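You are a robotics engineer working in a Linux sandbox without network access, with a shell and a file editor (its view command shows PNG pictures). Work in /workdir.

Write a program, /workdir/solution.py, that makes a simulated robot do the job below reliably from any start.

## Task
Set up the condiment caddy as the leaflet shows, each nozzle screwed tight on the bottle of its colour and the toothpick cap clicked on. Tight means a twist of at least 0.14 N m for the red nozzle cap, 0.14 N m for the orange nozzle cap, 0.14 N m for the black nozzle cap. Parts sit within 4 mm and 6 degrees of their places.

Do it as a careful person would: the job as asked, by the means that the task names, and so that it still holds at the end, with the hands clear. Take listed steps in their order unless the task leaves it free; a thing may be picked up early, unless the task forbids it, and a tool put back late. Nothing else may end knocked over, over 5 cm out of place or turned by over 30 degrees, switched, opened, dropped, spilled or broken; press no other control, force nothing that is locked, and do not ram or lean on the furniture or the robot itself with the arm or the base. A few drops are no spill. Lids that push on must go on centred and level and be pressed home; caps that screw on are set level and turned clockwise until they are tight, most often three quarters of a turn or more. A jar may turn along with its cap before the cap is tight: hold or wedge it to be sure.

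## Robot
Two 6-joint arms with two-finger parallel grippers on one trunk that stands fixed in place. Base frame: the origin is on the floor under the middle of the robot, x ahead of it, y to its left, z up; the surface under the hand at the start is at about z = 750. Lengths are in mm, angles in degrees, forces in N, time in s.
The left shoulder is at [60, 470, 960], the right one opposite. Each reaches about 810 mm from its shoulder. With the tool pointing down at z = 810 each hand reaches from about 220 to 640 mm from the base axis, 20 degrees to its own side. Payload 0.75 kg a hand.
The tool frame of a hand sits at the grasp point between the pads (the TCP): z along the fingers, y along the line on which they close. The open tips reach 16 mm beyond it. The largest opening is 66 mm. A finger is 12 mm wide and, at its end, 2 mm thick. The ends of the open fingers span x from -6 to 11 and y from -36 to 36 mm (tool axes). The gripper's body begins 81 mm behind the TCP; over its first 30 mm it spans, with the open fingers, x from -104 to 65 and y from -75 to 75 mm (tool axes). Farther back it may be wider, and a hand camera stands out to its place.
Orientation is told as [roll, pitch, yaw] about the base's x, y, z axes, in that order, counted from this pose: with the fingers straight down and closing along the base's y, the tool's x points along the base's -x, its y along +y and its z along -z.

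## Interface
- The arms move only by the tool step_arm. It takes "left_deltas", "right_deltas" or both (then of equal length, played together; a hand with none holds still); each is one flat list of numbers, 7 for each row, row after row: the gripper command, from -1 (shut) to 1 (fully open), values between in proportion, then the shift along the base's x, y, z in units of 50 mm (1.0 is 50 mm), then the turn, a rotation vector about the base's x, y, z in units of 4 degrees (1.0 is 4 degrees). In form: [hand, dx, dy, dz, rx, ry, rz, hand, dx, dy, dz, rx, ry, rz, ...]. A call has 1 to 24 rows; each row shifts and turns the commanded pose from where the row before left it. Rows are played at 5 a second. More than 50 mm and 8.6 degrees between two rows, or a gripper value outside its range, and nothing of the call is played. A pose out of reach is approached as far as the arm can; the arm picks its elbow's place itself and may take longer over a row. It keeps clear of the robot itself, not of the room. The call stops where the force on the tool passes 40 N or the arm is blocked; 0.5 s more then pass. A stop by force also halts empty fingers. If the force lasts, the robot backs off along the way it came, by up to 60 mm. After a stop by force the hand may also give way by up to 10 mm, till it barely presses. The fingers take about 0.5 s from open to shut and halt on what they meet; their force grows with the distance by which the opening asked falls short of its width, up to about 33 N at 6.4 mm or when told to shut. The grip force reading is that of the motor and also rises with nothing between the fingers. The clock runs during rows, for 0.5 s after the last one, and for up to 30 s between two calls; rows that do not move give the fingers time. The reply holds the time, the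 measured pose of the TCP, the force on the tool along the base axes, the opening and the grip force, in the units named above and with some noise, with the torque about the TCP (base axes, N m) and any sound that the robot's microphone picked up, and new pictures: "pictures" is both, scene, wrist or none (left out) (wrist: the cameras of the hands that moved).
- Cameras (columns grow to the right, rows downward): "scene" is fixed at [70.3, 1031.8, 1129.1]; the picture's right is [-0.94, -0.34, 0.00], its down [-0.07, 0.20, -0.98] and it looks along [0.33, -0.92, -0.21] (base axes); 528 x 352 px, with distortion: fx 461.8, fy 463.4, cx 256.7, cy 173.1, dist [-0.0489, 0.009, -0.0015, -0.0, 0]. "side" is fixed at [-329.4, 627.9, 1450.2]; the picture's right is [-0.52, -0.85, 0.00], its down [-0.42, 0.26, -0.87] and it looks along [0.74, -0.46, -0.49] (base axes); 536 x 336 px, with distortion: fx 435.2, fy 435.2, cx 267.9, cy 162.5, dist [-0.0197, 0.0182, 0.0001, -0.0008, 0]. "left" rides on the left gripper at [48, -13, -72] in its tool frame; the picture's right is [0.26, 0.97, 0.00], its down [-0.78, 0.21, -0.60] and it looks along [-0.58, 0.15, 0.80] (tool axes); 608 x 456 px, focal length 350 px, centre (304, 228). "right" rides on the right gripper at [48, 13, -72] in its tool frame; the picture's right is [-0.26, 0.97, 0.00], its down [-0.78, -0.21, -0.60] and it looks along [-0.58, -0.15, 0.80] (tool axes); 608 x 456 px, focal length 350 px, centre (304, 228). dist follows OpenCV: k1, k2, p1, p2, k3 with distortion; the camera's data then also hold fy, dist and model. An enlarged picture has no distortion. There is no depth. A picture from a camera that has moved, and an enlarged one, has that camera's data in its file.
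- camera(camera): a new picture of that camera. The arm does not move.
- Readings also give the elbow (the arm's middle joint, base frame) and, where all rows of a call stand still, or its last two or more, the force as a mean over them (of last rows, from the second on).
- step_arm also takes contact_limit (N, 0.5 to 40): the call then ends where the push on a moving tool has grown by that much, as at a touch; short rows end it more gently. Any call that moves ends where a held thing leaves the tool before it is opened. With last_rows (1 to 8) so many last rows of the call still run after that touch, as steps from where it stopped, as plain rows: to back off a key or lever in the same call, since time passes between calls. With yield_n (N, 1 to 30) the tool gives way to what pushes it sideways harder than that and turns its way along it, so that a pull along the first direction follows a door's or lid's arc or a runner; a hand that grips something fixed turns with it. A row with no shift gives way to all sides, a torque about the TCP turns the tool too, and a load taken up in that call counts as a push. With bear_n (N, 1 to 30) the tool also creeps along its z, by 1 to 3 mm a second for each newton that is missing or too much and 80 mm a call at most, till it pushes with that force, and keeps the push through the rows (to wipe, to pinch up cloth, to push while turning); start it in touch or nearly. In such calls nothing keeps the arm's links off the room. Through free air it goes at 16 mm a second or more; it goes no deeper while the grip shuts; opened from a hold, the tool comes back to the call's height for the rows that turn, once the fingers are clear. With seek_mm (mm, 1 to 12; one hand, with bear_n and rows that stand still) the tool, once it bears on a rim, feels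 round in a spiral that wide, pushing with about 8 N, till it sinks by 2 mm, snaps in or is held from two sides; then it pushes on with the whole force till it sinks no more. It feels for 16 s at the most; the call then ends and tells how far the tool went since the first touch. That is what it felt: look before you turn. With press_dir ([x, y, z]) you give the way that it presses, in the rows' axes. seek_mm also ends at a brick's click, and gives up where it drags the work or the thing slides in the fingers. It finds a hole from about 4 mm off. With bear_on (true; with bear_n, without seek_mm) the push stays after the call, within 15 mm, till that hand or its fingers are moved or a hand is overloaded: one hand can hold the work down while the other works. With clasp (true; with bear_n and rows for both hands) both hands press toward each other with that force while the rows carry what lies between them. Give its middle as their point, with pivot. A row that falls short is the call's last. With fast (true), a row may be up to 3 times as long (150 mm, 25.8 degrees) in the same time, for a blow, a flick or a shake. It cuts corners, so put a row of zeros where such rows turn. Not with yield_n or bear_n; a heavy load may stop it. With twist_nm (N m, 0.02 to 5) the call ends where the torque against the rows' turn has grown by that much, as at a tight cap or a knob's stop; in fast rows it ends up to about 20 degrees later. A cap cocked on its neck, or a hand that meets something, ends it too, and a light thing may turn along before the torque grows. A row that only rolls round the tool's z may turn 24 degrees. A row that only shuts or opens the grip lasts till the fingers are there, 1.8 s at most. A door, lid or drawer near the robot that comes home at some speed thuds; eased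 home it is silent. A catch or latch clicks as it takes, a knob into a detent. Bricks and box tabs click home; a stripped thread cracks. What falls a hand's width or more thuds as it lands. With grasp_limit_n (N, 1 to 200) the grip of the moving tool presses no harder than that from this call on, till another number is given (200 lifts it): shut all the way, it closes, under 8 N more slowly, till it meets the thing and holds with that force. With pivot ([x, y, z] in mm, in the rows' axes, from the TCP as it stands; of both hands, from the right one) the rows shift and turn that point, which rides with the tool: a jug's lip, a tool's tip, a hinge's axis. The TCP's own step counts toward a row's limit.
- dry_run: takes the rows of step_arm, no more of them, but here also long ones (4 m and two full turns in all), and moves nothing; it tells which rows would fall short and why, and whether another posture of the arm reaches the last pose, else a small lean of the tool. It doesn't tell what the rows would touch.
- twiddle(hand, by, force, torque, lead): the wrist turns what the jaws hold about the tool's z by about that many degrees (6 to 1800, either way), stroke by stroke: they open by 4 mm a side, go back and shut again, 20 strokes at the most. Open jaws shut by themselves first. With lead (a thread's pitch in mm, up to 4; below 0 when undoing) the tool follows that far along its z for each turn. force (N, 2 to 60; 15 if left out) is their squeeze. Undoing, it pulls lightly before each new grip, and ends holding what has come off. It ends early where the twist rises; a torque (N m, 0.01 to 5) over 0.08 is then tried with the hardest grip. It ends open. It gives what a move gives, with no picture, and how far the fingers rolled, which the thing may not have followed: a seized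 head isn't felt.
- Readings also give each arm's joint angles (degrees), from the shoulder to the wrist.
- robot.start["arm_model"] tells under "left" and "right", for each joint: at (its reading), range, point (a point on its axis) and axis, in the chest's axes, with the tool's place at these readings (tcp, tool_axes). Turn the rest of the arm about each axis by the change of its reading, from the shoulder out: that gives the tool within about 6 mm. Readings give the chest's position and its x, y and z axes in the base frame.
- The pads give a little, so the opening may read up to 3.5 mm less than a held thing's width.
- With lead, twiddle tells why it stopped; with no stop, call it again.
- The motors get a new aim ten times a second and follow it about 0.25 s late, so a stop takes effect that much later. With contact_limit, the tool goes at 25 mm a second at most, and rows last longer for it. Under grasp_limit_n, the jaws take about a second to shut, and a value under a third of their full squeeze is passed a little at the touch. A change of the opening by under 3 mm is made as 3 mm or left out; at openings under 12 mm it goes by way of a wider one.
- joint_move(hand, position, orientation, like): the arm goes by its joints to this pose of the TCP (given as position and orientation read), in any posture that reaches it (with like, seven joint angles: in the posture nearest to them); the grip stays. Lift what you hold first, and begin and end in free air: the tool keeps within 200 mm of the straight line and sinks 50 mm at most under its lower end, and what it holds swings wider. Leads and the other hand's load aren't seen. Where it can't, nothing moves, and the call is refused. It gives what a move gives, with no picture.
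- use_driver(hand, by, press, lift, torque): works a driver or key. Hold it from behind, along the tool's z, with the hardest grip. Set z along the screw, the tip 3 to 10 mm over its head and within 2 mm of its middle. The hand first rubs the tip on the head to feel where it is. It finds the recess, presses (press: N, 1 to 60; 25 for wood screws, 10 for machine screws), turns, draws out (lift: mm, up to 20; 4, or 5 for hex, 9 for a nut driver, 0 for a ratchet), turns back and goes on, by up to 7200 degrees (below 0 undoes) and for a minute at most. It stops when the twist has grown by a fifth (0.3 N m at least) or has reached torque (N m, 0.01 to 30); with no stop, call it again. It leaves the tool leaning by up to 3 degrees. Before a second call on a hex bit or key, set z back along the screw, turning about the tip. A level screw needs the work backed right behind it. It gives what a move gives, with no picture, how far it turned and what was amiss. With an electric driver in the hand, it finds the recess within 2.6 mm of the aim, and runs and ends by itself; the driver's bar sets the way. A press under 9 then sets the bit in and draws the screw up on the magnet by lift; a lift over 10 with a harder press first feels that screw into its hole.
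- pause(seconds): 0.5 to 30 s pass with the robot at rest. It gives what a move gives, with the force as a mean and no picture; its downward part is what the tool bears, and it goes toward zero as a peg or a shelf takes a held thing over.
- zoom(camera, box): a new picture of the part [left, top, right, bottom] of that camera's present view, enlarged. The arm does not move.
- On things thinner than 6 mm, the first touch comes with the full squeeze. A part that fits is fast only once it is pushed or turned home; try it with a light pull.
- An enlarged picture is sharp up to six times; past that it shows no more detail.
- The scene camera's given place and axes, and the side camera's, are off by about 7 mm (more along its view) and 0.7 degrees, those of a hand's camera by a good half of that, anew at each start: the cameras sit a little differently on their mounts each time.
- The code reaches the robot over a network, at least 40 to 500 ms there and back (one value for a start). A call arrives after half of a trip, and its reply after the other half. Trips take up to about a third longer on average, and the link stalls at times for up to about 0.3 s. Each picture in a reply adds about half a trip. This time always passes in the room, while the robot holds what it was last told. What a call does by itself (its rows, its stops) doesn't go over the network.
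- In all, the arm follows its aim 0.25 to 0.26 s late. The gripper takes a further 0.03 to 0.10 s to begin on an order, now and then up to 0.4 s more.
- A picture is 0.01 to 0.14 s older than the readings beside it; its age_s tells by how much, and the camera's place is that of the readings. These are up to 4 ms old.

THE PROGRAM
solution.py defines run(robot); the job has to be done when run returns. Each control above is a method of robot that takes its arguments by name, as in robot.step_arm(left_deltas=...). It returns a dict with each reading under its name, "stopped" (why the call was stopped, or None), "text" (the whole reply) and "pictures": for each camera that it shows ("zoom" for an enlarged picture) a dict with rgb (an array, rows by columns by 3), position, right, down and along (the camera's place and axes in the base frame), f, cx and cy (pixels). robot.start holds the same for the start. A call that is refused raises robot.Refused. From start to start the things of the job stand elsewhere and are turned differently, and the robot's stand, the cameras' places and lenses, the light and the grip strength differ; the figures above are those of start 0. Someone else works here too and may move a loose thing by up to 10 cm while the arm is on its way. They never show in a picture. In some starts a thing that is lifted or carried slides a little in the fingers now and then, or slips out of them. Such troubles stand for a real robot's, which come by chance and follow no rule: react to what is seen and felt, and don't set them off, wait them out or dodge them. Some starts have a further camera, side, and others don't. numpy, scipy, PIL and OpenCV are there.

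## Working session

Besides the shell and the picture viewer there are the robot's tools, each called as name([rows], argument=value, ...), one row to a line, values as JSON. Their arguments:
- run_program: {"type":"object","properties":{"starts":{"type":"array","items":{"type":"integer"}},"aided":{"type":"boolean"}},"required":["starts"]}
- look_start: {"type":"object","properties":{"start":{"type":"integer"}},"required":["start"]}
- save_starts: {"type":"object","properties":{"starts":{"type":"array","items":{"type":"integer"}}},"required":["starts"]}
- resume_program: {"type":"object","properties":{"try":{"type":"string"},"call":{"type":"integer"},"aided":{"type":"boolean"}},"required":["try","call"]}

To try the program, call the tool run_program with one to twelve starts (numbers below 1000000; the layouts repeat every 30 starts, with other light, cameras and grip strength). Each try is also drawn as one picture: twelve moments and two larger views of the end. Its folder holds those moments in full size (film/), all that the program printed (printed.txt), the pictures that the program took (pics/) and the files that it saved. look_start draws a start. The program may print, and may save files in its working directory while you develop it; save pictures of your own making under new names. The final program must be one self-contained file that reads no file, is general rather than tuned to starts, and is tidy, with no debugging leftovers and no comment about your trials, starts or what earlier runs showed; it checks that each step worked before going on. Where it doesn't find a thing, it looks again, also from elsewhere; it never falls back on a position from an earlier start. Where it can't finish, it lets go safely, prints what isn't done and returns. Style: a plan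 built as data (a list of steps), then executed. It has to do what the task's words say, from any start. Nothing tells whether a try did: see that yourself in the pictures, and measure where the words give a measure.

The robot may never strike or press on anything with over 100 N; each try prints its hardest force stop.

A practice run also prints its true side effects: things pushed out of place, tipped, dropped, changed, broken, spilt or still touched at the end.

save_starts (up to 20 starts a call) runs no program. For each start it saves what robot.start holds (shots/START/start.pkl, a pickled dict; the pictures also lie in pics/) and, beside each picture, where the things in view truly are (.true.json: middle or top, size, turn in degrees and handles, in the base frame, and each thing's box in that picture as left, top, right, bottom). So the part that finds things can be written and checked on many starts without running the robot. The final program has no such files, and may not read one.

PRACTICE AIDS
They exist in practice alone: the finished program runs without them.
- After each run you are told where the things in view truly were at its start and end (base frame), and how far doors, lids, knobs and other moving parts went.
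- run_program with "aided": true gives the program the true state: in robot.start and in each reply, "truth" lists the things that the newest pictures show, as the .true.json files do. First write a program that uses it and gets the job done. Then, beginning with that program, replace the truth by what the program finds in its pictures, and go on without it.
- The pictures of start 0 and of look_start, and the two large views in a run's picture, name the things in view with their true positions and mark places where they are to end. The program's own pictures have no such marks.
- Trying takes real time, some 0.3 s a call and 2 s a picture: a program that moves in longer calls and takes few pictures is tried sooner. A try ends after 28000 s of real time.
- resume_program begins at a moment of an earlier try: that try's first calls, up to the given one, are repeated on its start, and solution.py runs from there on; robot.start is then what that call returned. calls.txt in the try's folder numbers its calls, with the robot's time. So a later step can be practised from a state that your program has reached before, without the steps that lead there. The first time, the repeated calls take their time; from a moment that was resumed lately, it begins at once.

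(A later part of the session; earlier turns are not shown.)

```bash
cd /workdir; cat src/80_skills.py
```

```text
# ---------------------------------------------------------------- close looks

def least_support(thing):
    """The share of a thing's lines that a close view must show; on some things they are faint."""
    return {BUNDLE: 0.17, RACK: 0.2}.get(thing.shape, 0.27)


def sight(rig, views, thing, spread):
    """A thing's pose as close views show it; None if too little of it is in view."""
    others, held = rig.placed([thing]), rig.holder(thing)
    slides = (0, -14, 14) if thing.shape is HANDLE and not (held or thing.seated) else (0,)
    for widening in (1, 3):
        found = max((fit(views, thing.shape, thing.pose @ pose(p=(x, 0, 0)), spread * widening, others,
                         worth=14) for x in slides), key=lambda found: found.support)
        if found.amount < 20 and widening == 1:
            return None
        share, count = painted(views, thing, found.pose, others)
        coloured = held or share > 0.1 or count < 0.5
        if found.support > (least_support(thing) if coloured else 0.4) + 0.03 * widening:
            return found.pose
    if not thing.confirmed:
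        raise Lost(thing)
    return None


def sight_standing(rig, views, thing):
    """Looks at a thing that stands or lies; returns its pose as these views show it."""
    lean = (1.2 if thing.topple is None and not (thing.seated or lying(thing)) else 0.25) * DEG
    size = thing.shape.radius if lying(thing) else norm(thing.shape.high[:2])
    yaw = np.clip(2.5 / size, 1 * DEG, 5 * DEG) * bool(thing.period or lying(thing))
    doubt = 0.5 if thing.seated else 1
    T = sight(rig, views, thing, freedom(3 * doubt, 1.2 * doubt, lean, yaw * doubt))
    if T is None:
        return thing.pose
    turn = rotvec(T[:3, :3] @ thing.pose[:3, :3].T)[2]
    shift = (apply(T, thing.shape.middle) - thing.middle) * (1 - UP)
    rig.move(thing, shifted(turned(thing.pose, rz(turn), thing.middle), shift))
    return T


def sight_load(rig, views, arm):
    """Measures how a thing sits in the fingers, in which it may have slid; tells whether it is seen."""
    thing, T, point = arm.load, arm.tool(), apply(arm.hold, arm.grasp.point)
    square = turned(arm.hold, swing(arm.hold[:3, :3] @ arm.grasp.tool[:3, 1], np.eye(3)[1]), point)
    rig.move(thing, T @ shifted(square, -point * [0, 1, 0]))
    turns = T[:3, :3] * np.array([1, 3.5, 1]) * DEG
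    swings = np.cross(turns.T, thing.middle - apply(thing.pose, arm.grasp.point)).T
    spread = np.block([[T[:3, :3] * [2, 0.7, 2], swings], [np.zeros((3, 3)), turns]])
    others, down = rig.placed([thing]), unit(np.cross(T[:3, 1], np.cross(T[:3, 1], UP)) + T[:3, 2] / 5)
    found = fit(views, thing.shape, thing.pose, spread, others, worth=14)
    edge_on = thing.shape in (HANDLE, CARD) and len(views) == 1
    if found.support < 0.55 and not edge_on:
        slips = [shifted(turned(thing.pose, rot(T[:3, 1] * turn * DEG), T[:3, 3]), drop * down)
                 for turn in (0, -18, 18, -36, 36) for drop in (0, -5, 12, 24)]
        tries = [fit(views, thing.shape, P, 2.2 * spread, others, worth=14) for P in slips]
        best = max(tries, key=lambda tried: tried.support * min(tried.amount, 20 + found.amount / 3))
        found = best if best.support > max(found.support + 0.15, 0.36) else found
    seen = found.support > least_support(thing) and found.amount > 20
    rig.move(thing, found.pose if seen else thing.pose)
    arm.hold = inverse(T) @ thing.pose
    return seen


def distance(thing, A, B):
    """How far any part of a thing is from one pose to another."""
    return norm(apply(A, thing.shape.corners) - apply(thing.nearest(B, A), thing.shape.corners)).max()


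def watch(rig, worker):
    """Posts the other hand where it sees a hand's load from the side; returns it, or None."""
    arm, thing = rig.other(worker), worker.load
    points = np.vstack([thing.mouth, thing.dots()])
    blinds = Obstacles([*rig.room.items(), *rig.placed([thing])], worker.balls(worker.q, worker.opening))
    own = unit((worker.tool() @ worker.mount)[:3, 3] - thing.middle)

    def merit(q):
        eye = (arm.tool(q) @ arm.mount)[:3, 3]
        way = unit(eye - thing.middle)
        rays = points + np.linspace(0.04, 0.9, 16)[:, None, None] * (eye - points)
        seen = (blinds.gaps(rays.reshape(-1, 3)).reshape(16, -1) > 0).all(axis=0)
        broadside = abs(way @ thing.pose[:3, 1]) if thing.period == np.pi else norm(way[:2])
        return ((0.3 + seen[:4].mean()) * (0.1 + seen[4:].mean()) * (0.2 + broadside)
                * (0.2 + norm(np.cross(way, own))))

    choices = viewpoints(rig, arm, thing.middle, (270, 400), 50, 1.25, 55) if arm.load is None else []
    for q in sorted(choices, key=merit)[:-4:-1]:
        arm.grip = WIDEST
        if rig.route(arm, q):
            rig.travel(arm, q, 6)
            return arm
    return None


def look_on(rig, arm, watcher, points):
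    """The view of a hand at work, and its watcher's view of some points if it has one."""
    return [rig.snap(arm)] + ([rig.snap(watcher, points)] if watcher else [])


# ---------------------------------------------------------------- taking and leaving

def stand_off(rig, arm, T, distances=(90, 70, STANDOFF, 35, 20)):
    """The farthest clear pose straight behind a tool pose."""
    obstacles = rig.obstacles()
    for length in distances:
        back = shifted(T, -length * T[:3, 2])
        path = straight(arm, T, back, 20)
        if path and min(rig.gap(arm, q, obstacles, arm.grip) for q in path[len(path) // 2:]) > (
                8 if length > STANDOFF else -5):
            return back
    raise Trouble(f"the {arm.name} hand has no room")


def close_in(rig, arm, thing, P, tool, sighting):
    """Brings open fingers onto a thing, looking at it on the way; None if it has moved.

    P is the thing's pose, in the one of its like turns to which the tool's pose refers.
    """
    expected = thing.pose
    relative = inverse(expected) @ P @ tool
    rig.travel(arm, arm.joints(stand_off(rig, arm, P @ tool), True))
    for length in (22, 0):
        rig.learn(arm)
        T = sighting(rig, [rig.snap(arm)], thing) @ relative
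        if distance(thing, thing.pose, expected) > 9:
            return None
        if length and rig.glide(arm, shifted(T, -length * T[:3, 2]), 70, 3):
            raise Trouble(f"the {arm.name} hand met something near the {thing.name}")
    rig.settle(arm, T, -10 * T[:3, 2], 1.8)
    return T


def shut_on(rig, arm, thing, grasp, T):
    """Grips a thing with the tool near T, and notes how it sits in the fingers."""
    miss = apply(inverse(T), arm.tool()[:3, 3])
    rig.open(arm, 0, grasp_limit_n=200)
    if not arm.holds(grasp.width):
        raise Lost(thing)
    if not rig.holder(thing):
        thing.taken_from = thing.pose
    arm.load, arm.grasp, arm.hold = thing, grasp, shifted(inverse(grasp.tool), -miss * [1, 0, 1])
    thing.seated, thing.confirmed, thing.fastened, thing.turned = False, False, False, 0
    rig.move(thing, arm.tool() @ arm.hold)


def take(rig, thing, stance):
    """Picks a thing up."""
    arm, rise = stance.arm, lift_of(thing)
    park(rig, rig.other(arm))
    arm.grip = stance.opening
    T = close_in(rig, arm, thing, stance.pose, stance.grasp.tool, sight_standing)
    if T is None:
        return
    if stance.grasp.width > 50 and thing.shape is CARD:  # flat on the table: the fingertips feel for that
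        rig.glide(arm, shifted(T, -3.5 * UP), 25, 1)
    shut_on(rig, arm, thing, stance.grasp, T)
    rig.glide(arm, shifted(T, rise * UP), 60, 2)
    rig.learn(arm, 0.7)
    sight_load(rig, [rig.snap(arm)], arm)


def let_go(rig, arm, opening, pressing=True):
    """Opens the fingers without a jolt and draws them back."""
    arm.aim = arm.q if pressing else arm.aim
    arm.sense, arm.push = np.zeros(6), np.zeros(6)
    rig.play(arm, [arm.aim], 60)
    arm.load = None
    rig.open(arm, max(opening, arm.opening + 6))
    rig.glide(arm, stand_off(rig, arm, arm.tool(arm.aim), (STANDOFF, 35, 20, 10)), 60, 1)


def hover(rig, arm, T, rise):
    """Carries the load to above a tool pose."""
    park(rig, rig.other(arm))
    for height in (rise + 25, rise):
        q = arm.joints(shifted(T, height * UP), True)
        if q is not None:
            rig.travel(arm, q)
            rig.learn(arm)
            return
    raise Trouble(f"the {arm.name} arm cannot reach")


def put(rig, thing, stance):
    """Sets a thing down on the table."""
    arm = stance.arm
    hover(rig, arm, stance.tool, 25)
    rig.glide(arm, shifted(stance.tool, 14 * UP), 60, 2)
    rig.learn(arm)
    sight_load(rig, [rig.snap(arm)], arm)
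    P = stance.tool @ arm.hold
    if stance.pose[2, 2] > 0.999:
        P = turned(P, swing(P[:3, 2], UP), P[:3, 3])
    rig.glide(arm, shifted(on_table(thing, P), -3.5 * UP) @ inverse(arm.hold), 25, 2)
    P = thing.pose
    if not lying(thing):
        P = turned(P, swing(P[:3, 2], UP), min(apply(P, thing.shape.corners), key=lambda point: point[2]))
    let_go(rig, arm, stance.opening)
    rig.move(thing, on_table(thing, P))
    sight_standing(rig, [rig.snap(arm)], thing)


def slide(rig, thing, goals):
    """Slides a thing over the table, with what stands in it, to the first of these poses that it can."""
    goal, stance = insist(plan_slide, rig, thing, goals) or (None, None)
    if stance is None:
        raise Trouble(f"no way is found to move the {thing.name}")
    arm, is_rack = stance.arm, thing.shape is RACK
    park(rig, rig.other(arm))
    arm.grip = stance.opening
    T = close_in(rig, arm, thing, stance.pose, stance.grasp.tool, sight_standing)
    if T is None:
        return
    rig.open(arm, 0, grasp_limit_n=200 if is_rack else 12)
    if arm.opening < (24 if is_rack else 2):
        raise Lost(thing)
    if thing.taken_from is None:
        thing.taken_from = thing.pose
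    before = arm.tool()
    rig.glide(arm, shifted(goal @ inverse(thing.pose) @ T, 2 * UP), 40, 2)
    P = arm.tool() @ inverse(before) @ thing.pose
    if is_rack:
        shift_rack(rig, pose(rz(heading(P[:3, 0])), [*P[:2, 3], TABLE]))
    else:
        rig.move(thing, rested(thing, P))
    let_go(rig, arm, WIDEST)
    if is_rack:
        sight_standing(rig, [rig.snap(arm)], thing)
    else:
        rig.forget(thing)
        locate(rig, thing)


def fetch(rig, thing):
    """Picks a thing up, or first draws it, or the rack in which it stands, within better reach."""
    goal = nearer_rack(rig) if thing in racked(rig) and not handy(rig, thing) else None
    if goal is not None:
        return slide(rig, rig.things["rack"], [goal])
    way = insist(plan_transfer, rig, thing)
    stance = way[2] if way else insist(plan_pick, rig, thing)
    if stance is None:
        return slide(rig, thing, nearer_places(rig, thing))
    take(rig, thing, stance)


def hand_over(rig, thing, stance):
    """Passes a thing to the other hand."""
    taker, giver = stance.arm, rig.other(stance.arm)
    park(rig, taker)
    q = giver.joints(stance.pose @ inverse(giver.hold), True)
    rig.travel(giver, q, 6)
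    sight_load(rig, look_on(rig, giver, watch(rig, giver), thing.dots()), giver)

    def sighting(rig, views, thing):
        seen = None
        with contextlib.suppress(Lost):
            seen = sight(rig, views, thing, freedom(2.5, 2.5, 1.2 * DEG, 1.2 * DEG))
        return thing.pose if seen is None else seen

    taker.grip = stance.opening
    T = close_in(rig, taker, thing, thing.pose, stance.grasp.tool, sighting)
    shut_on(rig, taker, thing, stance.grasp, T)
    let_go(rig, giver, giver.grasp.width + 22)
    park(rig, giver)
    sight_load(rig, [rig.snap(taker)], taker)


# ---------------------------------------------------------------- seating

def misfit(thing, base, T):
    """How far a pose is from the seat: sideways, upward, and as an angle."""
    local = inverse(base @ thing.seat) @ T
    return (norm(apply(local, thing.shape.middle)[:2]), local[2, 3],
            norm(rotvec(thing.nearest(local, np.eye(4))[:3, :3])))


def line_up(rig, arm, watcher, like):
    """Looks at the load and at its base; returns the tool pose that seats it, or None."""
    thing = arm.load
    views = look_on(rig, arm, watcher, thing.way_in)
    if not sight_load(rig, views, arm):
        return None
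    seat = sight_standing(rig, views, thing.base) @ thing.seat
    return thing.nearest(seat, like) @ inverse(arm.hold)


def height_over(arm, T):
    """How far the load is above where it would be with the tool at T."""
    return (arm.tool() @ arm.hold - T @ arm.hold)[2, 3]


def wiggle(rig, arm, T, reach, newtons=6):
    """Rubs the load round on what it rests on, over its seat, while pressing it down."""
    T = shifted(T, height_over(arm, T) * UP)
    point, twist = (T @ arm.hold)[:3, 3], reach / 200 * bool(arm.load.period)
    path = []
    for k, a in enumerate(np.arange(1, 17) * np.pi / 4):
        radius = reach * np.sin(np.pi * (k + 1) / 16) ** 0.5
        ripple = turned(T, rz(twist * np.sin(1.5 * a)), point)
        path += [arm.joints(shifted(ripple, [radius * np.cos(a), radius * np.sin(a), 0]), True)]
    if all(q is not None for q in path):
        arm.bear(arm.hold[:3, 3], newtons)
        rig.send(arm, [arm.command_for(q) for q in path])
        arm.push = np.zeros(6)


def lower(rig, arm, T, height, reaches):
    """Lowers the load toward a height over its seat; tells whether it got near that."""
    rig.glide(arm, shifted(T, height * UP), 35, 1)
    for reach in (*reaches, None):
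        if height_over(arm, T) < max(height + 4, 2):
            return True
        if reach:
            wiggle(rig, arm, T, reach)
    return False


def insert(rig, arm, watcher, T, like, allowance):
    """One try at lowering the load into its seat; returns the tool pose there if it got in."""
    thing, depth, snaps = arm.load, arm.load.depth, rig.snaps
    threaded, loosely = thing.shape is NOZZLE, thing.shape is BUNDLE
    room = 8 if threaded else 6
    rig.settle(arm, shifted(T, (depth + room) * UP), 10 * UP, thing.slack, arm.hold[:3, 3], room=room - 2)
    if lower(rig, arm, T, max(depth - 8, -2), (1.5, 2.5, 3.5)) and depth > 8:
        lower(rig, arm, T, 2 if loosely else -2, (1.0, 2.0))
    thing.fastened = thing.shape is JAR_CAP and rig.snaps > snaps
    if thing.fastened or (threaded and height_over(arm, T) < 3):
        return T
    T = line_up(rig, arm, watcher, like)
    if T is not None:
        aside, above, turn = misfit(thing, T @ arm.hold @ inverse(thing.seat), thing.pose)
        if (above < max(2.5, depth / 2 - 3) and aside < 3 + allowance + 4 * loosely
                and turn < (4 + allowance) * DEG):
            return T
    return None


def seat(rig, thing, stance):
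    """Lowers a thing into its seat and leaves it there."""
    arm, watcher, T, loosely = stance.arm, None, None, thing.shape is BUNDLE
    hover(rig, arm, stance.tool, thing.depth + 25)
    for attempt in range(7):
        over = thing.nearest(thing.goal, stance.pose) @ inverse(arm.hold)
        rig.glide(arm, shifted(over, (thing.depth + 18) * UP), 60, 2)
        rig.learn(arm)
        if attempt == 6:
            raise Trouble(f"the {thing.name} does not go in")
        if watcher is None and (attempt or thing.topple is None):
            watcher = watch(rig, arm)
        T = line_up(rig, arm, watcher, stance.pose)
        if T is not None and norm(T[:3, 3] - stance.tool[:3, 3]) > 20:
            raise Trouble(f"the {thing.name} or its seat has shifted")
        if T is not None:
            T = insert(rig, arm, watcher, T, stance.pose, attempt / 2)
        if T is not None:
            break
    if thing.shape is JAR_CAP and not thing.fastened:
        thing.fastened = press_home(rig, arm, arm.hold[:3, 3], (8, 12, 15, 18, 21))
    if loosely:
        rig.settle(arm, shifted(T, UP), 6 * UP, 1.2, arm.hold[:3, 3])
    let_go(rig, arm, stance.opening, not loosely)
    rig.move(thing, shifted(thing.nearest(thing.goal, thing.pose), -thing.sink * thing.fastened * UP))
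    confirm(rig, [] if loosely else look_on(rig, arm, watcher, thing.way_in), thing)


def check_seat(rig, views, thing):
    """Notes whether views show a thing in its seat."""
    base = sight_standing(rig, views, thing.base)
    T = sight(rig, views, thing, freedom(1.5, 2, 2 * DEG, 2 * DEG * bool(thing.period)))
    if T is None:
        T = base @ inverse(thing.base.pose) @ thing.pose
    aside, above, turn = misfit(thing, base, T)
    down = above < 3 and turn < (7.5 if thing.period else 5.5) * DEG
    thing.seated = down and aside < (3 if thing.shape is BUNDLE else 3.3)
    T = thing.base.pose @ inverse(base) @ T
    if down:
        T = turned(T, swing(T[:3, 2], UP), apply(T, thing.shape.middle))
        T[2, 3] = np.clip(T[2, 3], thing.goal[2, 3] - thing.sink, thing.goal[2, 3])
    rig.move(thing, T)


def confirm(rig, views, thing):
    """Checks that a thing is in its seat; in doubt, with a second look from all round."""
    with contextlib.suppress(Lost):
        if views:
            check_seat(rig, views, thing)
            if thing.seated:
                return
    check_seat(rig, views_around(rig, np.vstack([thing.mouth] * 4 + [thing.dots()]), 2), thing)
```

```bash
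cd /workdir; cat src/85_fasten.py src/90_job.py; cat dev/wrap.py dev/full.py dev/drops.py dev/sm.py
```

```text
# ---------------------------------------------------------------- pressing home and screwing tight

PITCH, THREAD = 4.0, 540  # mm for each turn, and degrees until a nozzle is down
SQUEEZE = 19  # N: fingers that grip no harder slip on a tight nozzle before its thread suffers
TIGHT = 0.18  # N m
PLAY = 4.5 * DEG  # how far a bottle can turn in its pocket


def press_home(rig, arm, point, forces):
    """Presses straight down, harder and harder, with a point on the tool; tells whether it clicked."""
    arm.aim, snaps = arm.q, rig.snaps
    for newtons in forces:
        arm.bear(point, newtons)
        if rig.play(arm, [arm.aim], 25, 2) or rig.snaps > snaps:
            break
    return rig.snaps > snaps


def sight_cap(rig, views, cap):
    """Looks at a cap on its neck; returns its pose as these views show it."""
    base = sight_standing(rig, views, cap.base)
    T = sight(rig, views, cap, freedom(0.8, 1.5, 1.2 * DEG))
    if T is None:
        return cap.pose
    rig.move(cap, cap.base.pose @ inverse(base) @ T)
    return T


def click(rig, cap):
    """Presses a cap that lies on its jar home with the fingertips."""
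    top = cap.shape.high * UP
    pokes = [Grasp(pose(tool_axes(0, tilt * DEG), top) @ pose(p=(-PAD, 0, -TIP)), top, 0)
             for tilt in range(-60, 61, 10)]
    found = stances(rig, cap, cap.pose, itertools.product(rig.arms, pokes), 10, (0,))
    if not found:
        raise Trouble(f"no way is found to press the {cap.name}")
    stance = min(found.values(), key=lambda stance: stance.cost)
    park(rig, rig.other(stance.arm))
    stance.arm.grip = 0
    if close_in(rig, stance.arm, cap, stance.pose, stance.grasp.tool, sight_cap) is not None:
        clicked = press_home(rig, stance.arm, (PAD, 0, TIP), (10, 16, 22, 27, 32))
        let_go(rig, stance.arm, 20)
        confirm(rig, [rig.snap(stance.arm)], cap)
        cap.fastened = cap.seated and (clicked or misfit(cap, cap.base.pose, cap.pose)[1] < -cap.sink / 2)


def askew(bottle):
    return wrap(heading(bottle.pose[:3, 0]) - heading(bottle.goal[:3, 0]), bottle.period)


def square_up(rig, arm, bottle):
    """Turns a bottle that has followed its nozzle back to stand square in its pocket."""
    rig.move(bottle, bottle.pose @ pose(rz(-PLAY - askew(bottle))))
    for _ in range(3):
        sight_standing(rig, [rig.snap(arm)], bottle)
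        if abs(askew(bottle)) < 2.5 * DEG:
            return
        back = rz(np.clip(-0.75 * askew(bottle), -PLAY, PLAY))
        rig.glide(arm, turned(arm.tool(arm.aim), back, bottle.middle), 35, 1)
        rig.move(bottle, bottle.pose @ pose(back))


def screw(rig, nozzle):
    """Turns a nozzle clockwise, stroke by stroke, until it is down and resists."""
    _, arm, tools = plan_strokes(rig, nozzle)
    if arm is None:
        raise Trouble(f"no way is found to turn the {nozzle.name}")
    planned, opening = nozzle.goal[:3, 3] - 3 * UP, nozzle.grips[0].width + 13

    def arc(T, steps, lead=0.0):
        path = [arm.joints(shifted(tool, T[:3, 3] - planned - k * lead * UP), True)
                for k, tool in enumerate(tools[:steps + 1])]
        if any(q is None for q in path):
            raise Trouble(f"the {arm.name} arm cannot reach")
        return path

    park(rig, rig.other(arm))
    arm.grip, most = opening, len(tools) - 1
    T = close_in(rig, arm, nozzle, np.eye(4), shifted(tools[-1], nozzle.pose[:3, 3] - planned), sight_cap)
    if T is None:
        return
    rig.learn(arm, 0.6)
    T, steps, firm = nozzle.pose, most, 0
    for _ in range(THREAD // (10 * most) + 7):
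        if rig.play(arm, arc(T, steps)[::-1], 100, 2):
            raise Trouble(f"the {arm.name} hand was stopped at the {nozzle.name}")
        rig.learn(arm, 0.8)
        T = sight_cap(rig, [rig.snap(arm)], nozzle)
        rig.settle(arm, arm.tool(arc(T, 0)[0]), -8 * tools[0][:3, 2], 1.6, tries=2)
        rig.open(arm, 0, grasp_limit_n=SQUEEZE)
        if not arm.holds(nozzle.grips[0].width):
            raise Lost(nozzle)
        left, before = THREAD - nozzle.turned, arm.tool()
        steps = int(np.clip(round(left / 10 + 2.5), 3, most))
        lead = PITCH / 360 * np.clip(left / steps, 0, 10)
        arm.bear((PAD, 0, 0), 2.5)
        resisted = rig.play(arm, arc(T, steps, lead)[1:], 100, 2, twist_nm=TIGHT)
        turn = -rotvec(arm.tool()[:3, :3] @ before[:3, :3].T)[2] / DEG
        nozzle.turned, steps = nozzle.turned + turn, int(np.clip(round(turn / 10), 0, most))
        twisted(rig, arm, nozzle, resisted)
        arm.push = np.zeros(6)
        T = shifted(T, -lead * steps * UP)
        rig.move(nozzle, shifted(nozzle.pose, -lead * steps * UP))
        firm += nozzle.turned > THREAD + (-15 if resisted else 10)
        if (firm > 1 and resisted) or firm > 2:
            square_up(rig, arm, nozzle.base)
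            break
        rig.open(arm, opening)
    let_go(rig, arm, opening)
    sight_cap(rig, [rig.snap(arm)], nozzle)
    down = -misfit(nozzle, nozzle.base.pose, nozzle.pose)[1] / nozzle.sink
    if down < 0.6:
        nozzle.turned = THREAD * max(0, down)
        raise Trouble(f"the {nozzle.name} has not gone down")
    nozzle.fastened = abs(askew(nozzle.base)) < PLAY


def twisted(*a):
    pass


# ---------------------------------------------------------------- the job

PLAN = [  # the leaflet's steps; the things of one step may come in any order
    ("back row", ["pot", "cup", "tissue box"]),
    ("lid on the pot", ["lid"]),
    ("front row", ["red bottle", "orange bottle", "black bottle", "jar"]),
    ("nozzles screwed on", ["red nozzle", "orange nozzle", "black nozzle"]),
    ("cap clicked on", ["jar cap"]),
    ("handle in its slot", ["handle"]),
    ("table number in the handle", ["card"]),
    ("chopsticks in the cup", ["chopsticks"]),
    ("empty rack left where it stood", ["rack"])]


def withdraw(rig, arm):
    """Opens an empty hand and takes it up and away."""
    arm.load = None
    if arm.grip < arm.opening + 3:
        rig.open(arm, arm.opening + 14)
    for way in (-STANDOFF * arm.tool()[:3, 2], 60 * UP):
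        T = shifted(arm.tool(arm.aim), way)
        if T[2, 3] < TABLE + 260 and straight(arm, arm.tool(arm.aim), T) and rig.glide(arm, T):
            return


def put_away(rig, arm):
    stance = insist(plan_leaving, rig, arm)
    if stance is None:
        raise Trouble(f"no place is found to leave the {arm.load.name}")
    put(rig, arm.load, stance)


def carry_on(rig, arm):
    """Takes what a hand holds to its seat, to the other hand, or to the table for a new grasp."""
    way = insist(plan_onward, rig, arm)
    if way is None:
        return put_away(rig, arm)
    _, kind, stance = way
    {"seat": seat, "table": put, "hands": hand_over}[kind](rig, arm.load, stance)


def recover(rig, trouble, bumped):
    """Gets ready to go on after something went wrong."""
    rig.unknown = NOT_YET_SEEN if rig.table is None else []
    for arm in rig.arms:
        arm.push = np.zeros(6)
        if arm.load is None or not arm.holds(arm.grasp.width):
            withdraw(rig, arm)
    if isinstance(trouble, Lost) and not rig.holder(trouble.thing):
        rig.forget(trouble.thing)
    if bumped:
        take_stock(rig)


def done(thing):
    if thing.shape is RACK:
        return thing.taken_from is None or (
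            thing.pose is not None and distance(thing, thing.pose, thing.taken_from) < 25)
    return thing.seated and thing.due and (thing.fastened or not thing.sink)


def advance(rig, thing):
    """Makes the next move toward having a thing in its seat, and fast there."""
    arm = rig.holder(thing)
    lost = [other for other in (*thing.bases, thing) if other.pose is None]
    laden = [other for other in rig.arms if other.load not in (None, thing)]
    if laden:
        put_away(rig, laden[0])
    elif lost:
        locate(rig, lost[0])
    elif thing.shape is RACK:
        slide(rig, thing, [thing.taken_from])
    elif not thing.due:
        advance(rig, thing.base)
    elif thing.seated:
        (screw if thing.shape is NOZZLE else click)(rig, thing)
    elif arm is None:
        fetch(rig, thing)
    else:
        carry_on(rig, arm)


def persist(rig, action, finished, patience=6, most=25):
    """Repeats an action until it has had its effect, recovering from troubles in between."""
    trouble, bumps, allowed = None, rig.bumps, rig.bumps + 3
    for _ in range(most):
        try:
            if trouble:
                bumped, bumps = rig.bumps > bumps, rig.bumps
                recover(rig, trouble, bumped)
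            if finished() or patience == 0 or rig.bumps >= allowed:
                return
            trouble = None
            action()
        except Trouble as latest:
            print(f"Trouble: {latest}.")
            trouble, patience = latest, max(patience - 1, 0)


def free_hands(rig):
    for arm in rig.arms:
        persist(rig, lambda: put_away(rig, arm), lambda: arm.load is None, 2)


def inspect(rig, things):
    """Looks over the caddy for whether these things still are in their seats."""
    things = [thing for thing in things if thing.seated]
    views = views_around(rig, np.vstack([thing.dots(15) for thing in things]), 3, (280, 380)) if things else []
    for thing in things:
        if thing.pose is not None and thing.base.pose is not None:
            try:
                confirm(rig, views, thing)
            except Lost as lost:
                rig.forget(lost.thing)


def carry_out(rig, things):
    """Does one of the leaflet's steps."""
    things = [thing for thing in things if not done(thing)]
    if len(things) > 1 and all(thing.base.pose is not None and thing.pose is not None for thing in things):
        things = best_order(rig, things)
    for thing in things:
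        if thing.due:
            persist(rig, lambda: advance(rig, thing), lambda: done(thing))
            free_hands(rig)


def draw_out(rig, thing):
    """Makes the next move toward having a thing in an open place on the table."""
    if rig.holder(thing):
        return put_away(rig, rig.holder(thing))
    if thing.pose is None:
        return locate(rig, thing)
    stance = insist(plan_pick, rig, thing)
    if stance is None:
        return slide(rig, thing, nearer_places(rig, thing))
    take(rig, thing, stance)


def make_ready(rig, parts):
    """Draws out, while there still is room, any thing that the filled caddy would hem in."""
    for k, thing in enumerate(parts):
        def clear():
            return thing.pose is not None and not rig.holder(thing) and not hemmed_in(rig, thing, parts[:k])

        if thing.pose is not None:
            persist(rig, lambda: draw_out(rig, thing), clear, 4, 8)
            free_hands(rig)


def run(robot):
    rig = Rig(robot)
    steps = [(name, [rig.things[thing] for thing in things]) for name, things in PLAN]
    parts = [thing for _, things in steps for thing in things]
    persist(rig, lambda: look_round(rig), lambda: rig.table is not None, 3)
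    for _ in range(3 if rig.table is not None else 0):
        make_ready(rig, [thing for thing in parts if not thing.seated])
        for _, things in steps:
            carry_out(rig, things)
        with contextlib.suppress(Trouble):
            inspect(rig, parts)
        if all(map(done, parts)):
            break
    for arm in rig.arms:
        with contextlib.suppress(Trouble):
            park(rig, arm)
    for name, things in steps:
        for thing in itertools.filterfalse(done, things):
            print(f"Not done: {name} ({thing.name}).")
"""development wrapper: logs calls, truth against belief, checkpoints"""
import sol,exp,pickle,time,functools,traceback,sys
from exp import *
LOG=open('log.txt','w');S=type('S',(),{})();S.n=0;S.t=0;S.truth={};S.shots=[];S.rig=None;S.depth=0;S.views=[];S.k=0;S.age={};S.held=set()
def log(*a): print('%4d %5.0f'%(S.n,S.t),' '*S.depth,*a,file=LOG,flush=True)
class Spy:
    def __init__(s,robot): s.r=robot;s.start=robot.start;s.Refused=robot.Refused;S.truth.update({NAMES.get(o['name'],o['name']):o for o in robot.start.get('truth',[])})
    def __getattr__(s,name):
        f=getattr(s.r,name)
        def g(**k):
            r=f(**k);S.n+=1;S.t=r.get('time',S.t)
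            S.fresh={NAMES.get(o['name'],o['name']):o for o in r.get('truth',[])}
            if S.rig: S.held|={a.load.name for a in S.rig.arms if a.load}
            for n,o in S.fresh.items():
                p=S.truth.get(n);S.age[n]=S.n
                if p and n not in S.held and (norm(np.subtract(o['centre'],p['centre']))>(2.5 if n=='caddy' else 5) or abs(o['tilt']-p['tilt'])>6): log('MOVED',n,p['centre'],p['tilt'],'->',o['centre'],o['tilt'])
                if S.rig and n in S.rig.things and not S.rig.holder(S.rig.things[n]): S.held.discard(n)
            S.truth.update(S.fresh)
            extra=[l for l in r['text'].split('\n') if l and not l.startswith(('left_','right_','time','chest','truth','picture','new pic','stops so far','stopped in','left joints allow','right joints allow'))]
            if r.get('stopped') or (extra and name not in('camera','zoom')) or 'heard' in r['text']: log('!!',(r.get('stopped') or '')[:110],[e[:110] for e in extra])
            return r
        return g
def tp(n): return tpose(S.truth[n]) if n in S.truth else None
def rel(t):
    A,B=tp(t.base.name),tp(t.name)
    if A is None or B is None: return ''
    L=inverse(A@t.seat)@B;return 'true off seat %s tilt %.1f yaw %.1f'%(L[:3,3].round(1),S.truth[t.name]['tilt'],wrap(heading(L[:3,0]),t.period or 2*np.pi)/DEG)
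def hook(name,after=None,before=None,owner=sol):
    f=getattr(owner,name)
    def g(*a,**k):
        if before: before(*a,**k)
        t0=time.process_time();S.depth+=1
        try: r=f(*a,**k)
        except Trouble as e: S.depth-=1;log(name,'raised',e);raise
        S.depth-=1
        if after: after(r,time.process_time()-t0,*a,**k)
        return r
    setattr(owner,name,g)
def st(s): return '%s tilt %.0f z%.0f x%.0f w%.0f op %.0f at %s lean %.0f'%(s.arm.name[0].upper(),s.grasp.tilt/DEG,s.grasp.point[2],s.grasp.point[0],s.grasp.width,s.opening,s.pose[:3,3].round(),angle(s.pose[:3,2],UP)/DEG)
def state(rig,arm):
    r=rig.reply;return 'miss %s F %s M %s op %.1f'%((arm.tool()[:3,3]-arm.tool(arm.aim)[:3,3]).round(1),r[arm.name+'_wrist_force'],r[arm.name+'_wrist_torque'],arm.opening)
def save_view(keep=0):
    while len(S.views)>keep:
        v=S.views.pop(0)
        if v.items: cv2.imwrite('v%03d.jpg'%v.k,overlay(v,v.items)[:,:,::-1],[1,88])
def install(deep=True):
    hook('plan_transfer',lambda r,dt,rig,t:log('NO PLAN',t.name,'%.0fs'%dt) if r is None else log('PLAN',t.name,'%.1f'%r[0],st(r[2]),r[1],st(r[3]),'%.0fs'%dt))
    hook('plan_onward',lambda r,dt,rig,a:log('ONWARD',a.load.name,*((r[1],st(r[2]),'%.1f'%r[2].cost) if r else ['NONE']),'%.0fs'%dt))
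    hook('recognise',lambda r,dt,rig,v,t,*a:log('recognise',t.name,r,r and t.middle.round(),'true',S.truth.get(t.name,{}).get('centre')) if not r or t.last_seen is not None else None)
    hook('locate',before=lambda rig,t:log('LOCATE',t.name))
    hook('recover',before=lambda rig,e,b:log('RECOVER',e,b))
< truncated lines 342-347 >
....load.seat),a.load.pose))/[1,1,DEG],1),rel(a.load)))
    hook('watch',lambda r,dt,rig,a:log('watch',r and ((r.tool()@r.mount)[:3,3]-a.load.middle).round(),'%.1fs'%dt))
    hook('press_home',lambda r,dt,rig,a,p,f:log('pressed',r,state(rig,a)))
    hook('sight_cap',lambda r,dt,rig,v,t:log('cap',np.round(np.array(misfit(t,t.base.pose,t.pose))/[1,1,DEG],1),rel(t),t.shape is NOZZLE and 'bottle %.1f true %s'%(askew(t.base)/DEG,rel(t.base)[-5:])))
    hook('plan_strokes',lambda r,dt,rig,t:log('STROKES',t.name,'%.1f'%r[0],r[1] and (r[1].name,len(r[2])*10-10,round(angle(r[2][0][:3,2],-UP)/DEG)),'%.1fs'%dt))
    hook('twisted',lambda r,dt,rig,a,t,k:log('twisted %.0f'%t.turned,k and k[16:75],'M6 %.2f'%(np.array(rig.reply[a.name+'_wrist_torque'])@a.reading[:3,2]/a.reading[2,2]),state(rig,a)))
    hook('let_go',before=lambda rig,a,*o:log('let go',state(rig,a)))
    hook('play',lambda r,dt,rig,a,p,speed=80,*x,**k:log('play',speed,state(rig,a)) if speed<=25 else None,owner=sol.Rig)
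    S.raw=[]
    def sent(r,dt,rig,a,cs,**k): S.rig=rig;S.raw.append(dict(n=S.n,arm=a.name,cmd=np.array([unchain(shifted(T,-a.shoulder)) for T in cs]),q=a.q,aim=a.aim,F=rig.reply[a.name+'_wrist_force']+rig.reply[a.name+'_wrist_torque'],load=a.load and a.load.name,stop=r,bias=a.bias,sense=a.sense))
    hook('send',sent,owner=sol.Rig)
    def snapped(v,dt,rig,arm,*a): save_view(4);S.k+=1;v.items=[];v.k=S.k;S.views.append(v)
    hook('snap',snapped,owner=sol.Rig)
    ofit=sol.fit;osight=sol.sight
    def sight(rig,views,t,spread):
        last=[]
        def fit(*a,**k): last.append(ofit(*a,**k));return last[-1]
        sol.fit=fit;old=t.pose
        try: return osight(rig,views,t,spread)
        finally:
            sol.fit=ofit;f=max(last,key=lambda f:f.support);tr=S.truth.get(t.name) if S.age.get(t.name,-9)>S.n-len(views)*3 else None
            for v in views:
                if hasattr(v,'items'): v.items.append((t.shape,f.pose))
            log('v'+','.join('%03d'%getattr(v,'k',0) for v in views),t.name,' '.join('%.2f/%d'%(x.support,x.amount) for x in last),'d',(apply(f.pose,t.shape.middle)-apply(old,t.shape.middle)).round(1),(rotvec(f.pose[:3,:3]@old[:3,:3].T)/DEG).round(1),'err',tr and (apply(f.pose,t.shape.middle*UP)-apply(getattr(rig,'fix',np.eye(4)),tr['centre'])).round(1))
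    sol.sight=sight
    oload=sol.sight_load
    def sight_load(rig,views,arm):
        last=[];t=arm.load;old=t.pose
        def fit(*a,**k): last.append(ofit(*a,**k));return last[-1]
        sol.fit=fit;r=oload(rig,views,arm);sol.fit=ofit;tr=S.truth.get(t.name) if S.age.get(t.name,-9)>S.n-len(views)*3 else None
        for v in views:
            if hasattr(v,'items'): v.items.append((t.shape,t.pose))
        log('v'+','.join('%03d'%getattr(v,'k',0) for v in views),'held',t.name,r,'%.2f/%d'%(last[0].support,last[0].amount),len(last)>1 and '%.2f'%max(f.support for f in last[1:]),'d',(t.middle-apply(old,t.shape.middle)).round(1),(rotvec(t.pose[:3,:3]@old[:3,:3].T)/DEG).round(1),'err',tr and (apply(t.pose,t.shape.middle*UP)-apply(getattr(rig,'fix',np.eye(4)),tr['centre'])).round(1),'op',arm.opening)
        return r
    sol.sight_load=sight_load
def checkpoint(rig,tag):
    keep=rig.robot,rig.reply;rig.robot=None;rig.reply={k:v for k,v in rig.reply.items() if k!='pictures'}
    shapes={id(v):k for k,v in vars(sol).items() if isinstance(v,sol.Shape)}
    class P(pickle.Pickler):
        def persistent_id(s,o): return shapes.get(id(o)) if isinstance(o,sol.Shape) else None
    P(open('ck_%d.pkl'%S.n,'wb')).dump((rig,S.truth));rig.robot,rig.reply=keep;log('CHECKPOINT',tag)
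def restore(robot,run,n):
    class U(pickle.Unpickler):
        def persistent_load(s,k): return getattr(sol,k)
    rig,tr=U(open('/workdir/runs/%s/ck_%d.pkl'%(run,n),'rb')).load();S.truth=tr;rig.robot=Spy(robot);S.n=n
    new=catalogue()
    for a in rig.arms: a.straining=False
    rig.reply.setdefault('text','')
    rig.things.setdefault('rack',new['rack'])
    for k,t in rig.things.items():
        for f in vars(new[k]):
            if f not in('pose','seated','last_seen','base','fastened','confirmed','on_base','taken_from','turned') or not hasattr(t,f): setattr(t,f,getattr(new[k],f))
    return rig
def quick(robot,run):
    """reuses a stored calibration and survey"""
    from dt import prep
    rig0,views,tr=prep(run);d=pickle.load(open(f'/workdir/runs/{run}/survey.pkl','rb'))
    rig=sol.Rig(Spy(robot));rig.fix=d['caddy']@inverse(d['truth']['caddy']);rig.table=rig0.table;rig.unknown=[]
    for a,e,v in zip(rig.arms,d['errors'],(views[8],views[0])): a.set_errors(e);a.gain=v.gain
    for n,T in tr.items():
        if n!='card': rig.things[n].pose=T
    for n in('card','leaflet'): sol.recognise(rig,views,rig.things[n],rig.things[n].rests)
    return rig
def which(robot):
    p=np.array(robot.start['left_position']+robot.start['right_position'])
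    return min(RUNS,key=lambda r:norm(p-np.array((lambda s:s['left_position']+s['right_position'])(pickle.load(open('/workdir/shots/%s/start.pkl'%r.split('start')[1],'rb'))))))
def guarded(f):
    def g(robot):
        t0=time.time()
        try: f(robot)
        except Exception: log(traceback.format_exc());print(traceback.format_exc()[-90:])
        pickle.dump(getattr(S,'raw',[]),open('raw.pkl','wb'))
        save_view();print('%d calls %.0f s sim %.0f s real %.0f s cpu'%(S.n,S.t,time.time()-t0,time.process_time()))
    return g
from wrap import *
def whole(robot,resume=None,limit=6,only=None):
    install()
    if only: sol.PLAN=[(n,[t for t in ts if t in only]) for n,ts in sol.PLAN if set(ts)&set(only)]
    def looked(r,dt,rig):
        out=[]
        for n,t in rig.things.items():
            if t.pose is None: out.append(n+' MISSING')
            elif n in S.truth:
                e=sol.distance(t,t.pose,getattr(rig,'fix',np.eye(4))@tp(n))
                if e>4: out.append('%s off %.0f'%(n,e))
        log('LOOKED',rig.table[0],out,'%.0fs cpu'%dt);checkpoint(rig,'survey')
    def calibrated(r,dt,rig,*a):
        if 'caddy' in S.truth: rig.fix=rig.things['caddy'].pose@inverse(tp('caddy'))
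        log('CALIBRATED',len(r),'%.0fs cpu'%dt,getattr(rig,'fix',np.eye(4))[:3,3].round(1),[(a.errors[:6]/DEG).round(1) for a in rig.arms])
    hook('look_round',looked);hook('calibrate',calibrated)
    hook('free_hands',lambda r,dt,rig:checkpoint(rig,''))
    hook('best_order',lambda r,dt,rig,ts:log('ORDER',[t.name for t in r],'%.0fs'%dt))
    hook('inspect',before=lambda rig,t:log('INSPECT'))
    hook('put_away',before=lambda rig,a:log('PUT AWAY'))
    hook('take_stock',before=lambda rig:log('STOCK'))
    S.troubles=0
    def troubled(rig,e,b):
        S.troubles+=1
        if S.troubles>=limit or S.t>3000: raise RuntimeError('dev abort')
    hook('recover',before=troubled)
    hook('slide',lambda r,dt,rig,t,g:log('SLID',t.name,t.pose[:2,3].round(),'home %.0f'%distance(t,t.pose,t.taken_from) if t.taken_from is not None else ''),before=lambda rig,t,g:log('SLIDE',t.name,t.pose[:2,3].round(),g[0][:2,3].round()))
    hook('square_up',lambda r,dt,rig,a,b:log('SQUARED %.1f'%(askew(b)/DEG),rel(b)))
    if resume:
        rig=restore(robot,*resume);S.rig=rig;real=sol.Rig
        for k in('bumps','snaps'): setattr(rig,k,getattr(rig,k,0))
        sol.Rig=lambda r:rig
    sol.run(Spy(robot))
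"""dev only: drops things on purpose and stores what the search then sees"""
from full import *
def dump(rig,views,thing,tag):
    keep=rig.robot,rig.reply;rig.robot=None;rig.reply={k:v for k,v in rig.reply.items() if k!='pictures'}
    shapes={id(v):k for k,v in vars(sol).items() if isinstance(v,sol.Shape)};shapes.update({id(f):i for i,f in enumerate(sol.FINGERS)})
    class P(pickle.Pickler):
        def persistent_id(s,o): return shapes.get(id(o)) if isinstance(o,sol.Shape) else None
    def enc(v): return v and dict(jpg=cv2.imencode('.png',v.rgb)[1],f=v.focal,cx=v.centre[0]+.5,cy=v.centre[1]+.5,camera=v.camera,screens=v.screens,gain=v.gain)
    P(open('drop_%s_%d.pkl'%(thing.name.replace(' ','-'),S.n),'wb')).dump((rig,list(map(enc,views)),thing.name,S.truth.get(thing.name),tag));rig.robot,rig.reply=keep
def undump(f):
    class U(pickle.Unpickler):
        def persistent_load(s,k): return sol.FINGERS[k] if isinstance(k,int) else getattr(sol,k)
    rig,vs,name,tr,tag=U(open(f,'rb')).load();new=catalogue()
    for k,t in rig.things.items():
        for x in vars(new[k]):
            if x not in('pose','seated','last_seen','base','fastened','confirmed','on_base','taken_from','turned') or not hasattr(t,x): setattr(t,x,getattr(new[k],x))
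    def dec(d):
        if not d: return None
        v=View({**d,'rgb':cv2.imdecode(d['jpg'],1)},d['camera'],d['screens'],d['gain']);v.earlier=dec(d.get('earlier'));return v
    return rig,list(map(dec,vs)),rig.things[name],tr,tag
DROP={}
def dropping():
    osend=sol.Rig.send
    def send(rig,arm,cs,**o):
        t=arm.load
        if t is not None and t.name in DROP and len(cs)>1 and not t.seated:
            k=DROP[t.name]
            if k<len(cs):
                del DROP[t.name];rows=[];g=min(66,arm.opening+9)
                if k>20: osend(rig,arm,cs[:k-10]);cs=cs[k-10:];k=10
                cs=cs[:k+3]
                for i,(A,B) in enumerate(zip([arm.command,*cs],cs)): rows+=[2*(g if i>=k else 0)/66-1,*(B[:3,3]-A[:3,3])/50,*rotvec(B[:3,:3]@A[:3,:3].T)/(4*DEG)]
                rig.call('step_arm',**{arm.name+'_deltas':list(map(float,rows))});log('DROPPED',t.name,t.middle.round())
                rig.call('step_arm',**{arm.name+'_deltas':[-1.,0,0,0,0,0,0]});arm.command=cs[-1];arm.aim=arm.q
                if not arm.holds(arm.grasp.width): raise Lost(t)
                return 'caught again'
            DROP[t.name]-=len(cs)
        return osend(rig,arm,cs,**o)
    sol.Rig.send=send
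def collect(robot,names,seat_first=()):
    install();dropping();rng=np.random.default_rng(int(abs(robot.start['left_position'][0]*10)))
    rig=sol.Rig(Spy(robot));sol.look_round(rig);rig.fix=rig.things['caddy'].pose@inverse(tp('caddy'))
    for n in seat_first: sol.carry_out(rig,[rig.things[n]])
    for n in names:
        t=rig.things[n]
        try:
            if t.pose is None: continue
            if t in racked(rig) and not handy(rig,t): sol.fetch(rig,t)
            for _ in range(2*(not rig.holder(t))):
                picks=stances(rig,t,t.pose,itertools.product(rig.arms,grasps_of(rig,t,False)),30)
                if not picks: break
                s=min(picks.values(),key=lambda s:s.cost+rng.uniform(0,1));sol.take(rig,t,s)
                if s.arm.load: break
            arm=rig.holder(t)
            if not arm: continue
            late=rng.uniform()<(.15 if t.topple is None else .8);path=None
            for _ in range(30):
                P=t.pose if not lying(t) else blend(t.pose,turned(t.pose,swing(t.pose[:3,2],UP),t.pose[:3,3]),rng.uniform())
                P=turned(P,rz(rng.uniform(-1,1)),P[:3,3]);P[:3,3]=rig.things['caddy'].middle+[*rng.uniform(-110,110,2),rng.uniform(60,150)]
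                if not late: P=blend(t.pose,P,rng.uniform(0,.4));P[2,3]=t.pose[2,3]+rng.uniform(0,70)
                q=arm.joints(P@inverse(arm.hold))
                if q is not None and rig.gap(arm,q,rig.obstacles(arm),None,t,arm.hold)>8:
                    path=rig.route(arm,q)
                    if path: break
            if path is None: sol.put_away(rig,arm);continue
            if late: rig.play(arm,path,160);path=[path[-1]]
            DROP[n]=0 if late else int(rng.integers(0,4))
            try: rig.play(arm,path,160,7)
            except Lost: pass
            sol.withdraw(rig,arm);rig.forget(t);near=np.r_[apply(t.last_seen,t.shape.middle)[:2],TABLE];views=[]
            rig.unknown=[(Shape([box((-130,130),(-130,130),(0,min(t.shape.high[2],125)))],step=999),pose(p=near))]
            around=near+box((-80,0,80),(-80,0,80),[15]);views+=views_around(rig,around,2,(260,360));views+=revisit(rig,around)
            rig.unknown=[];dump(rig,views,t,'late'*late);o=S.truth[n];log('LANDED',n,late,near.round(),o['centre'],o['tilt'])
            ok=sol.recognise(rig,views,t,(*t.rests,*t.falls),(near[:2]-220,near[:2]+220))
            if not ok or norm(t.middle-o['centre'])>15:
                rig.room[Shape([box(*[(-t.shape.radius*.8,t.shape.radius*.8)]*2,(-20,25))],step=999)]=pose(p=o['centre']);t.pose=None
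            for m,u in rig.things.items():
                if u is not t and u.pose is not None and m in S.truth and m!='caddy' and norm(apply(u.pose,u.shape.middle*UP)-S.truth[m]['centre'])>9: u.seated=False;u.pose=rig.fix@tp(m)
        except Trouble as e:
            log('TROUBLE',e)
            for a in rig.arms:
                try: sol.withdraw(rig,a)
                except Trouble: pass

def watch_search():
    def said(t,T):
        tr=S.truth.get(t.name)
        return 'none' if T is None else '%s tilt %.0f | true %s %s%s'%(apply(T,t.shape.middle*UP).round(),angle(T[:3,2],UP)/DEG,tr and tr['centre'],tr and tr['tilt'],'' if S.age.get(t.name,0)>S.n-30 else ' stale')
    def traced(r,dt,rig,v,t,near,reach,l): S.search=v;log('TRACE',t.name,reach,len(v),'%.2f'%r[0],said(t,r[1]),'%.0fs'%dt)
    hook('trace',traced)
    hook('right_way_round',lambda T,dt,rig,v,t,P:log('FOUND',t.name,'flipped'*(T is not P),said(t,T)))
    f=sol.locate
    def locate(rig,t):
        S.search=None;last=t.last_seen
        try: f(rig,t)
        finally:
            if S.search:
                p=t.pose;t.pose=None;dump(rig,S.search,t,p);t.pose=p
    sol.locate=locate
def start_number(robot):
    p=np.array(robot.start['left_position']+robot.start['right_position'])
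    return min(range(30),key=lambda k:norm(p-np.array((lambda s:s['left_position']+s['right_position'])(pickle.load(open('/workdir/shots/%d/start.pkl'%k,'rb'))))))
def slipping(robot,table,**k):
    s=start_number(robot);rng=np.random.default_rng(s+int(time.time()))
    for n in table.get(s,()): DROP[n]=int(rng.integers(6,17))
    log('DROPS',DROP);dropping();watch_search();whole(robot,**k)
"""summary of a run's logs"""
import sys,re,glob
for d in sorted(glob.glob('/workdir/runs/%s_start*'%sys.argv[1]),key=lambda d:int(d.split('start')[1])):
    if len(sys.argv)>2 and d.split('start')[1] not in sys.argv[2:]: continue
    print('==',d.split('/')[-1]);L=open(d+'/log.txt').read().split('\n');last=None;n=0
    cur=None;lined=wig=0
    for l in L:
        m=re.match(r' *(\d+) +(\d+) +(.*)',l)
        if not m:
            if l: print(l[:150])
            continue
        k,t,s=m.groups()
        if s.startswith('lined'): lined+=1
        if s.startswith('wiggled'): wig+=1
        if s.startswith('CHECK '):
            if lined>2 or wig>1 or 'False' in s: print(k,'lined',lined,'wig',wig,s[6:110])
            lined=wig=0
        if s.startswith(('MOVED','RECOVER','!!','LOCATE','PUT AWAY','STOCK','NUDGE','DROPPED','FOUND','SLID')) and 'twist' not in s and 'snap' not in s and 'torque grew' not in s:
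            key=s[:40]
            if key!=last and n<22: print(k,s[:130]);n+=1
            last=key
```

```bash
cd /workdir; grep -n "hook('recover'" -A8 dev/wrap.py | cut -c1-420; for s in 9 20 21 22; do echo == $s; grep -n "holds the" runs/035_start$s/log.txt | head -8; done
```

```text
51:    hook('recover',before=lambda rig,e,b:log('RECOVER',e,b))
52-    hook('check_seat',lambda r,dt,rig,v,t:log('CHECK',t.name,t.seated,np.round(np.array(misfit(t,t.base.pose,t.pose))/[1,1,DEG],1),rel(t)))
53-    hook('shut_on',lambda r,dt,rig,a,t,g,T:log('shut',t.name,state(rig,a)))
54-    hook('settle',lambda r,dt,rig,a,*x,**k:log('settled',r.round(1)),owner=sol.Rig)
55-    hook('wiggle',lambda r,dt,rig,a,T,x:log('wiggled',x,'h %.1f'%height_over(a,T),state(rig,a)))
56-    hook('lower',lambda r,dt,rig,a,T,h,x:log('lowered',h,r,'h %.1f'%height_over(a,T),state(rig,a)))
57-    hook('line_up',lambda T,dt,rig,a,w,l:T is None or log('lined',np.round(np.array(misfit(a.load,T@a.hold@inverse(a.load.seat),a.load.pose))/[1,1,DEG],1),rel(a.load)))
58-    hook('watch',lambda r,dt,rig,a:log('watch',r and ((r.tool()@r.mount)[:3,3]-a.load.middle).round(),'%.1fs'%dt))
59-    hook('press_home',lambda r,dt,rig,a,p,f:log('pressed',r,state(rig,a)))
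== 9
635: 823  1575  settle raised something holds the left hand back
636: 823  1575   RECOVER something holds the left hand back False
== 20
502: 627  1293  settle raised something holds the left hand back
503: 627  1293   RECOVER something holds the left hand back False
542: 689  1414  settle raised something holds the left hand back
543: 689  1414   RECOVER something holds the left hand back False
== 21
173: 246   467  settle raised something holds the left hand back
174: 246   467   RECOVER something holds the left hand back False
== 22
563: 741  1387  settle raised something holds the left hand back
564: 741  1387   RECOVER something holds the left hand back False
```

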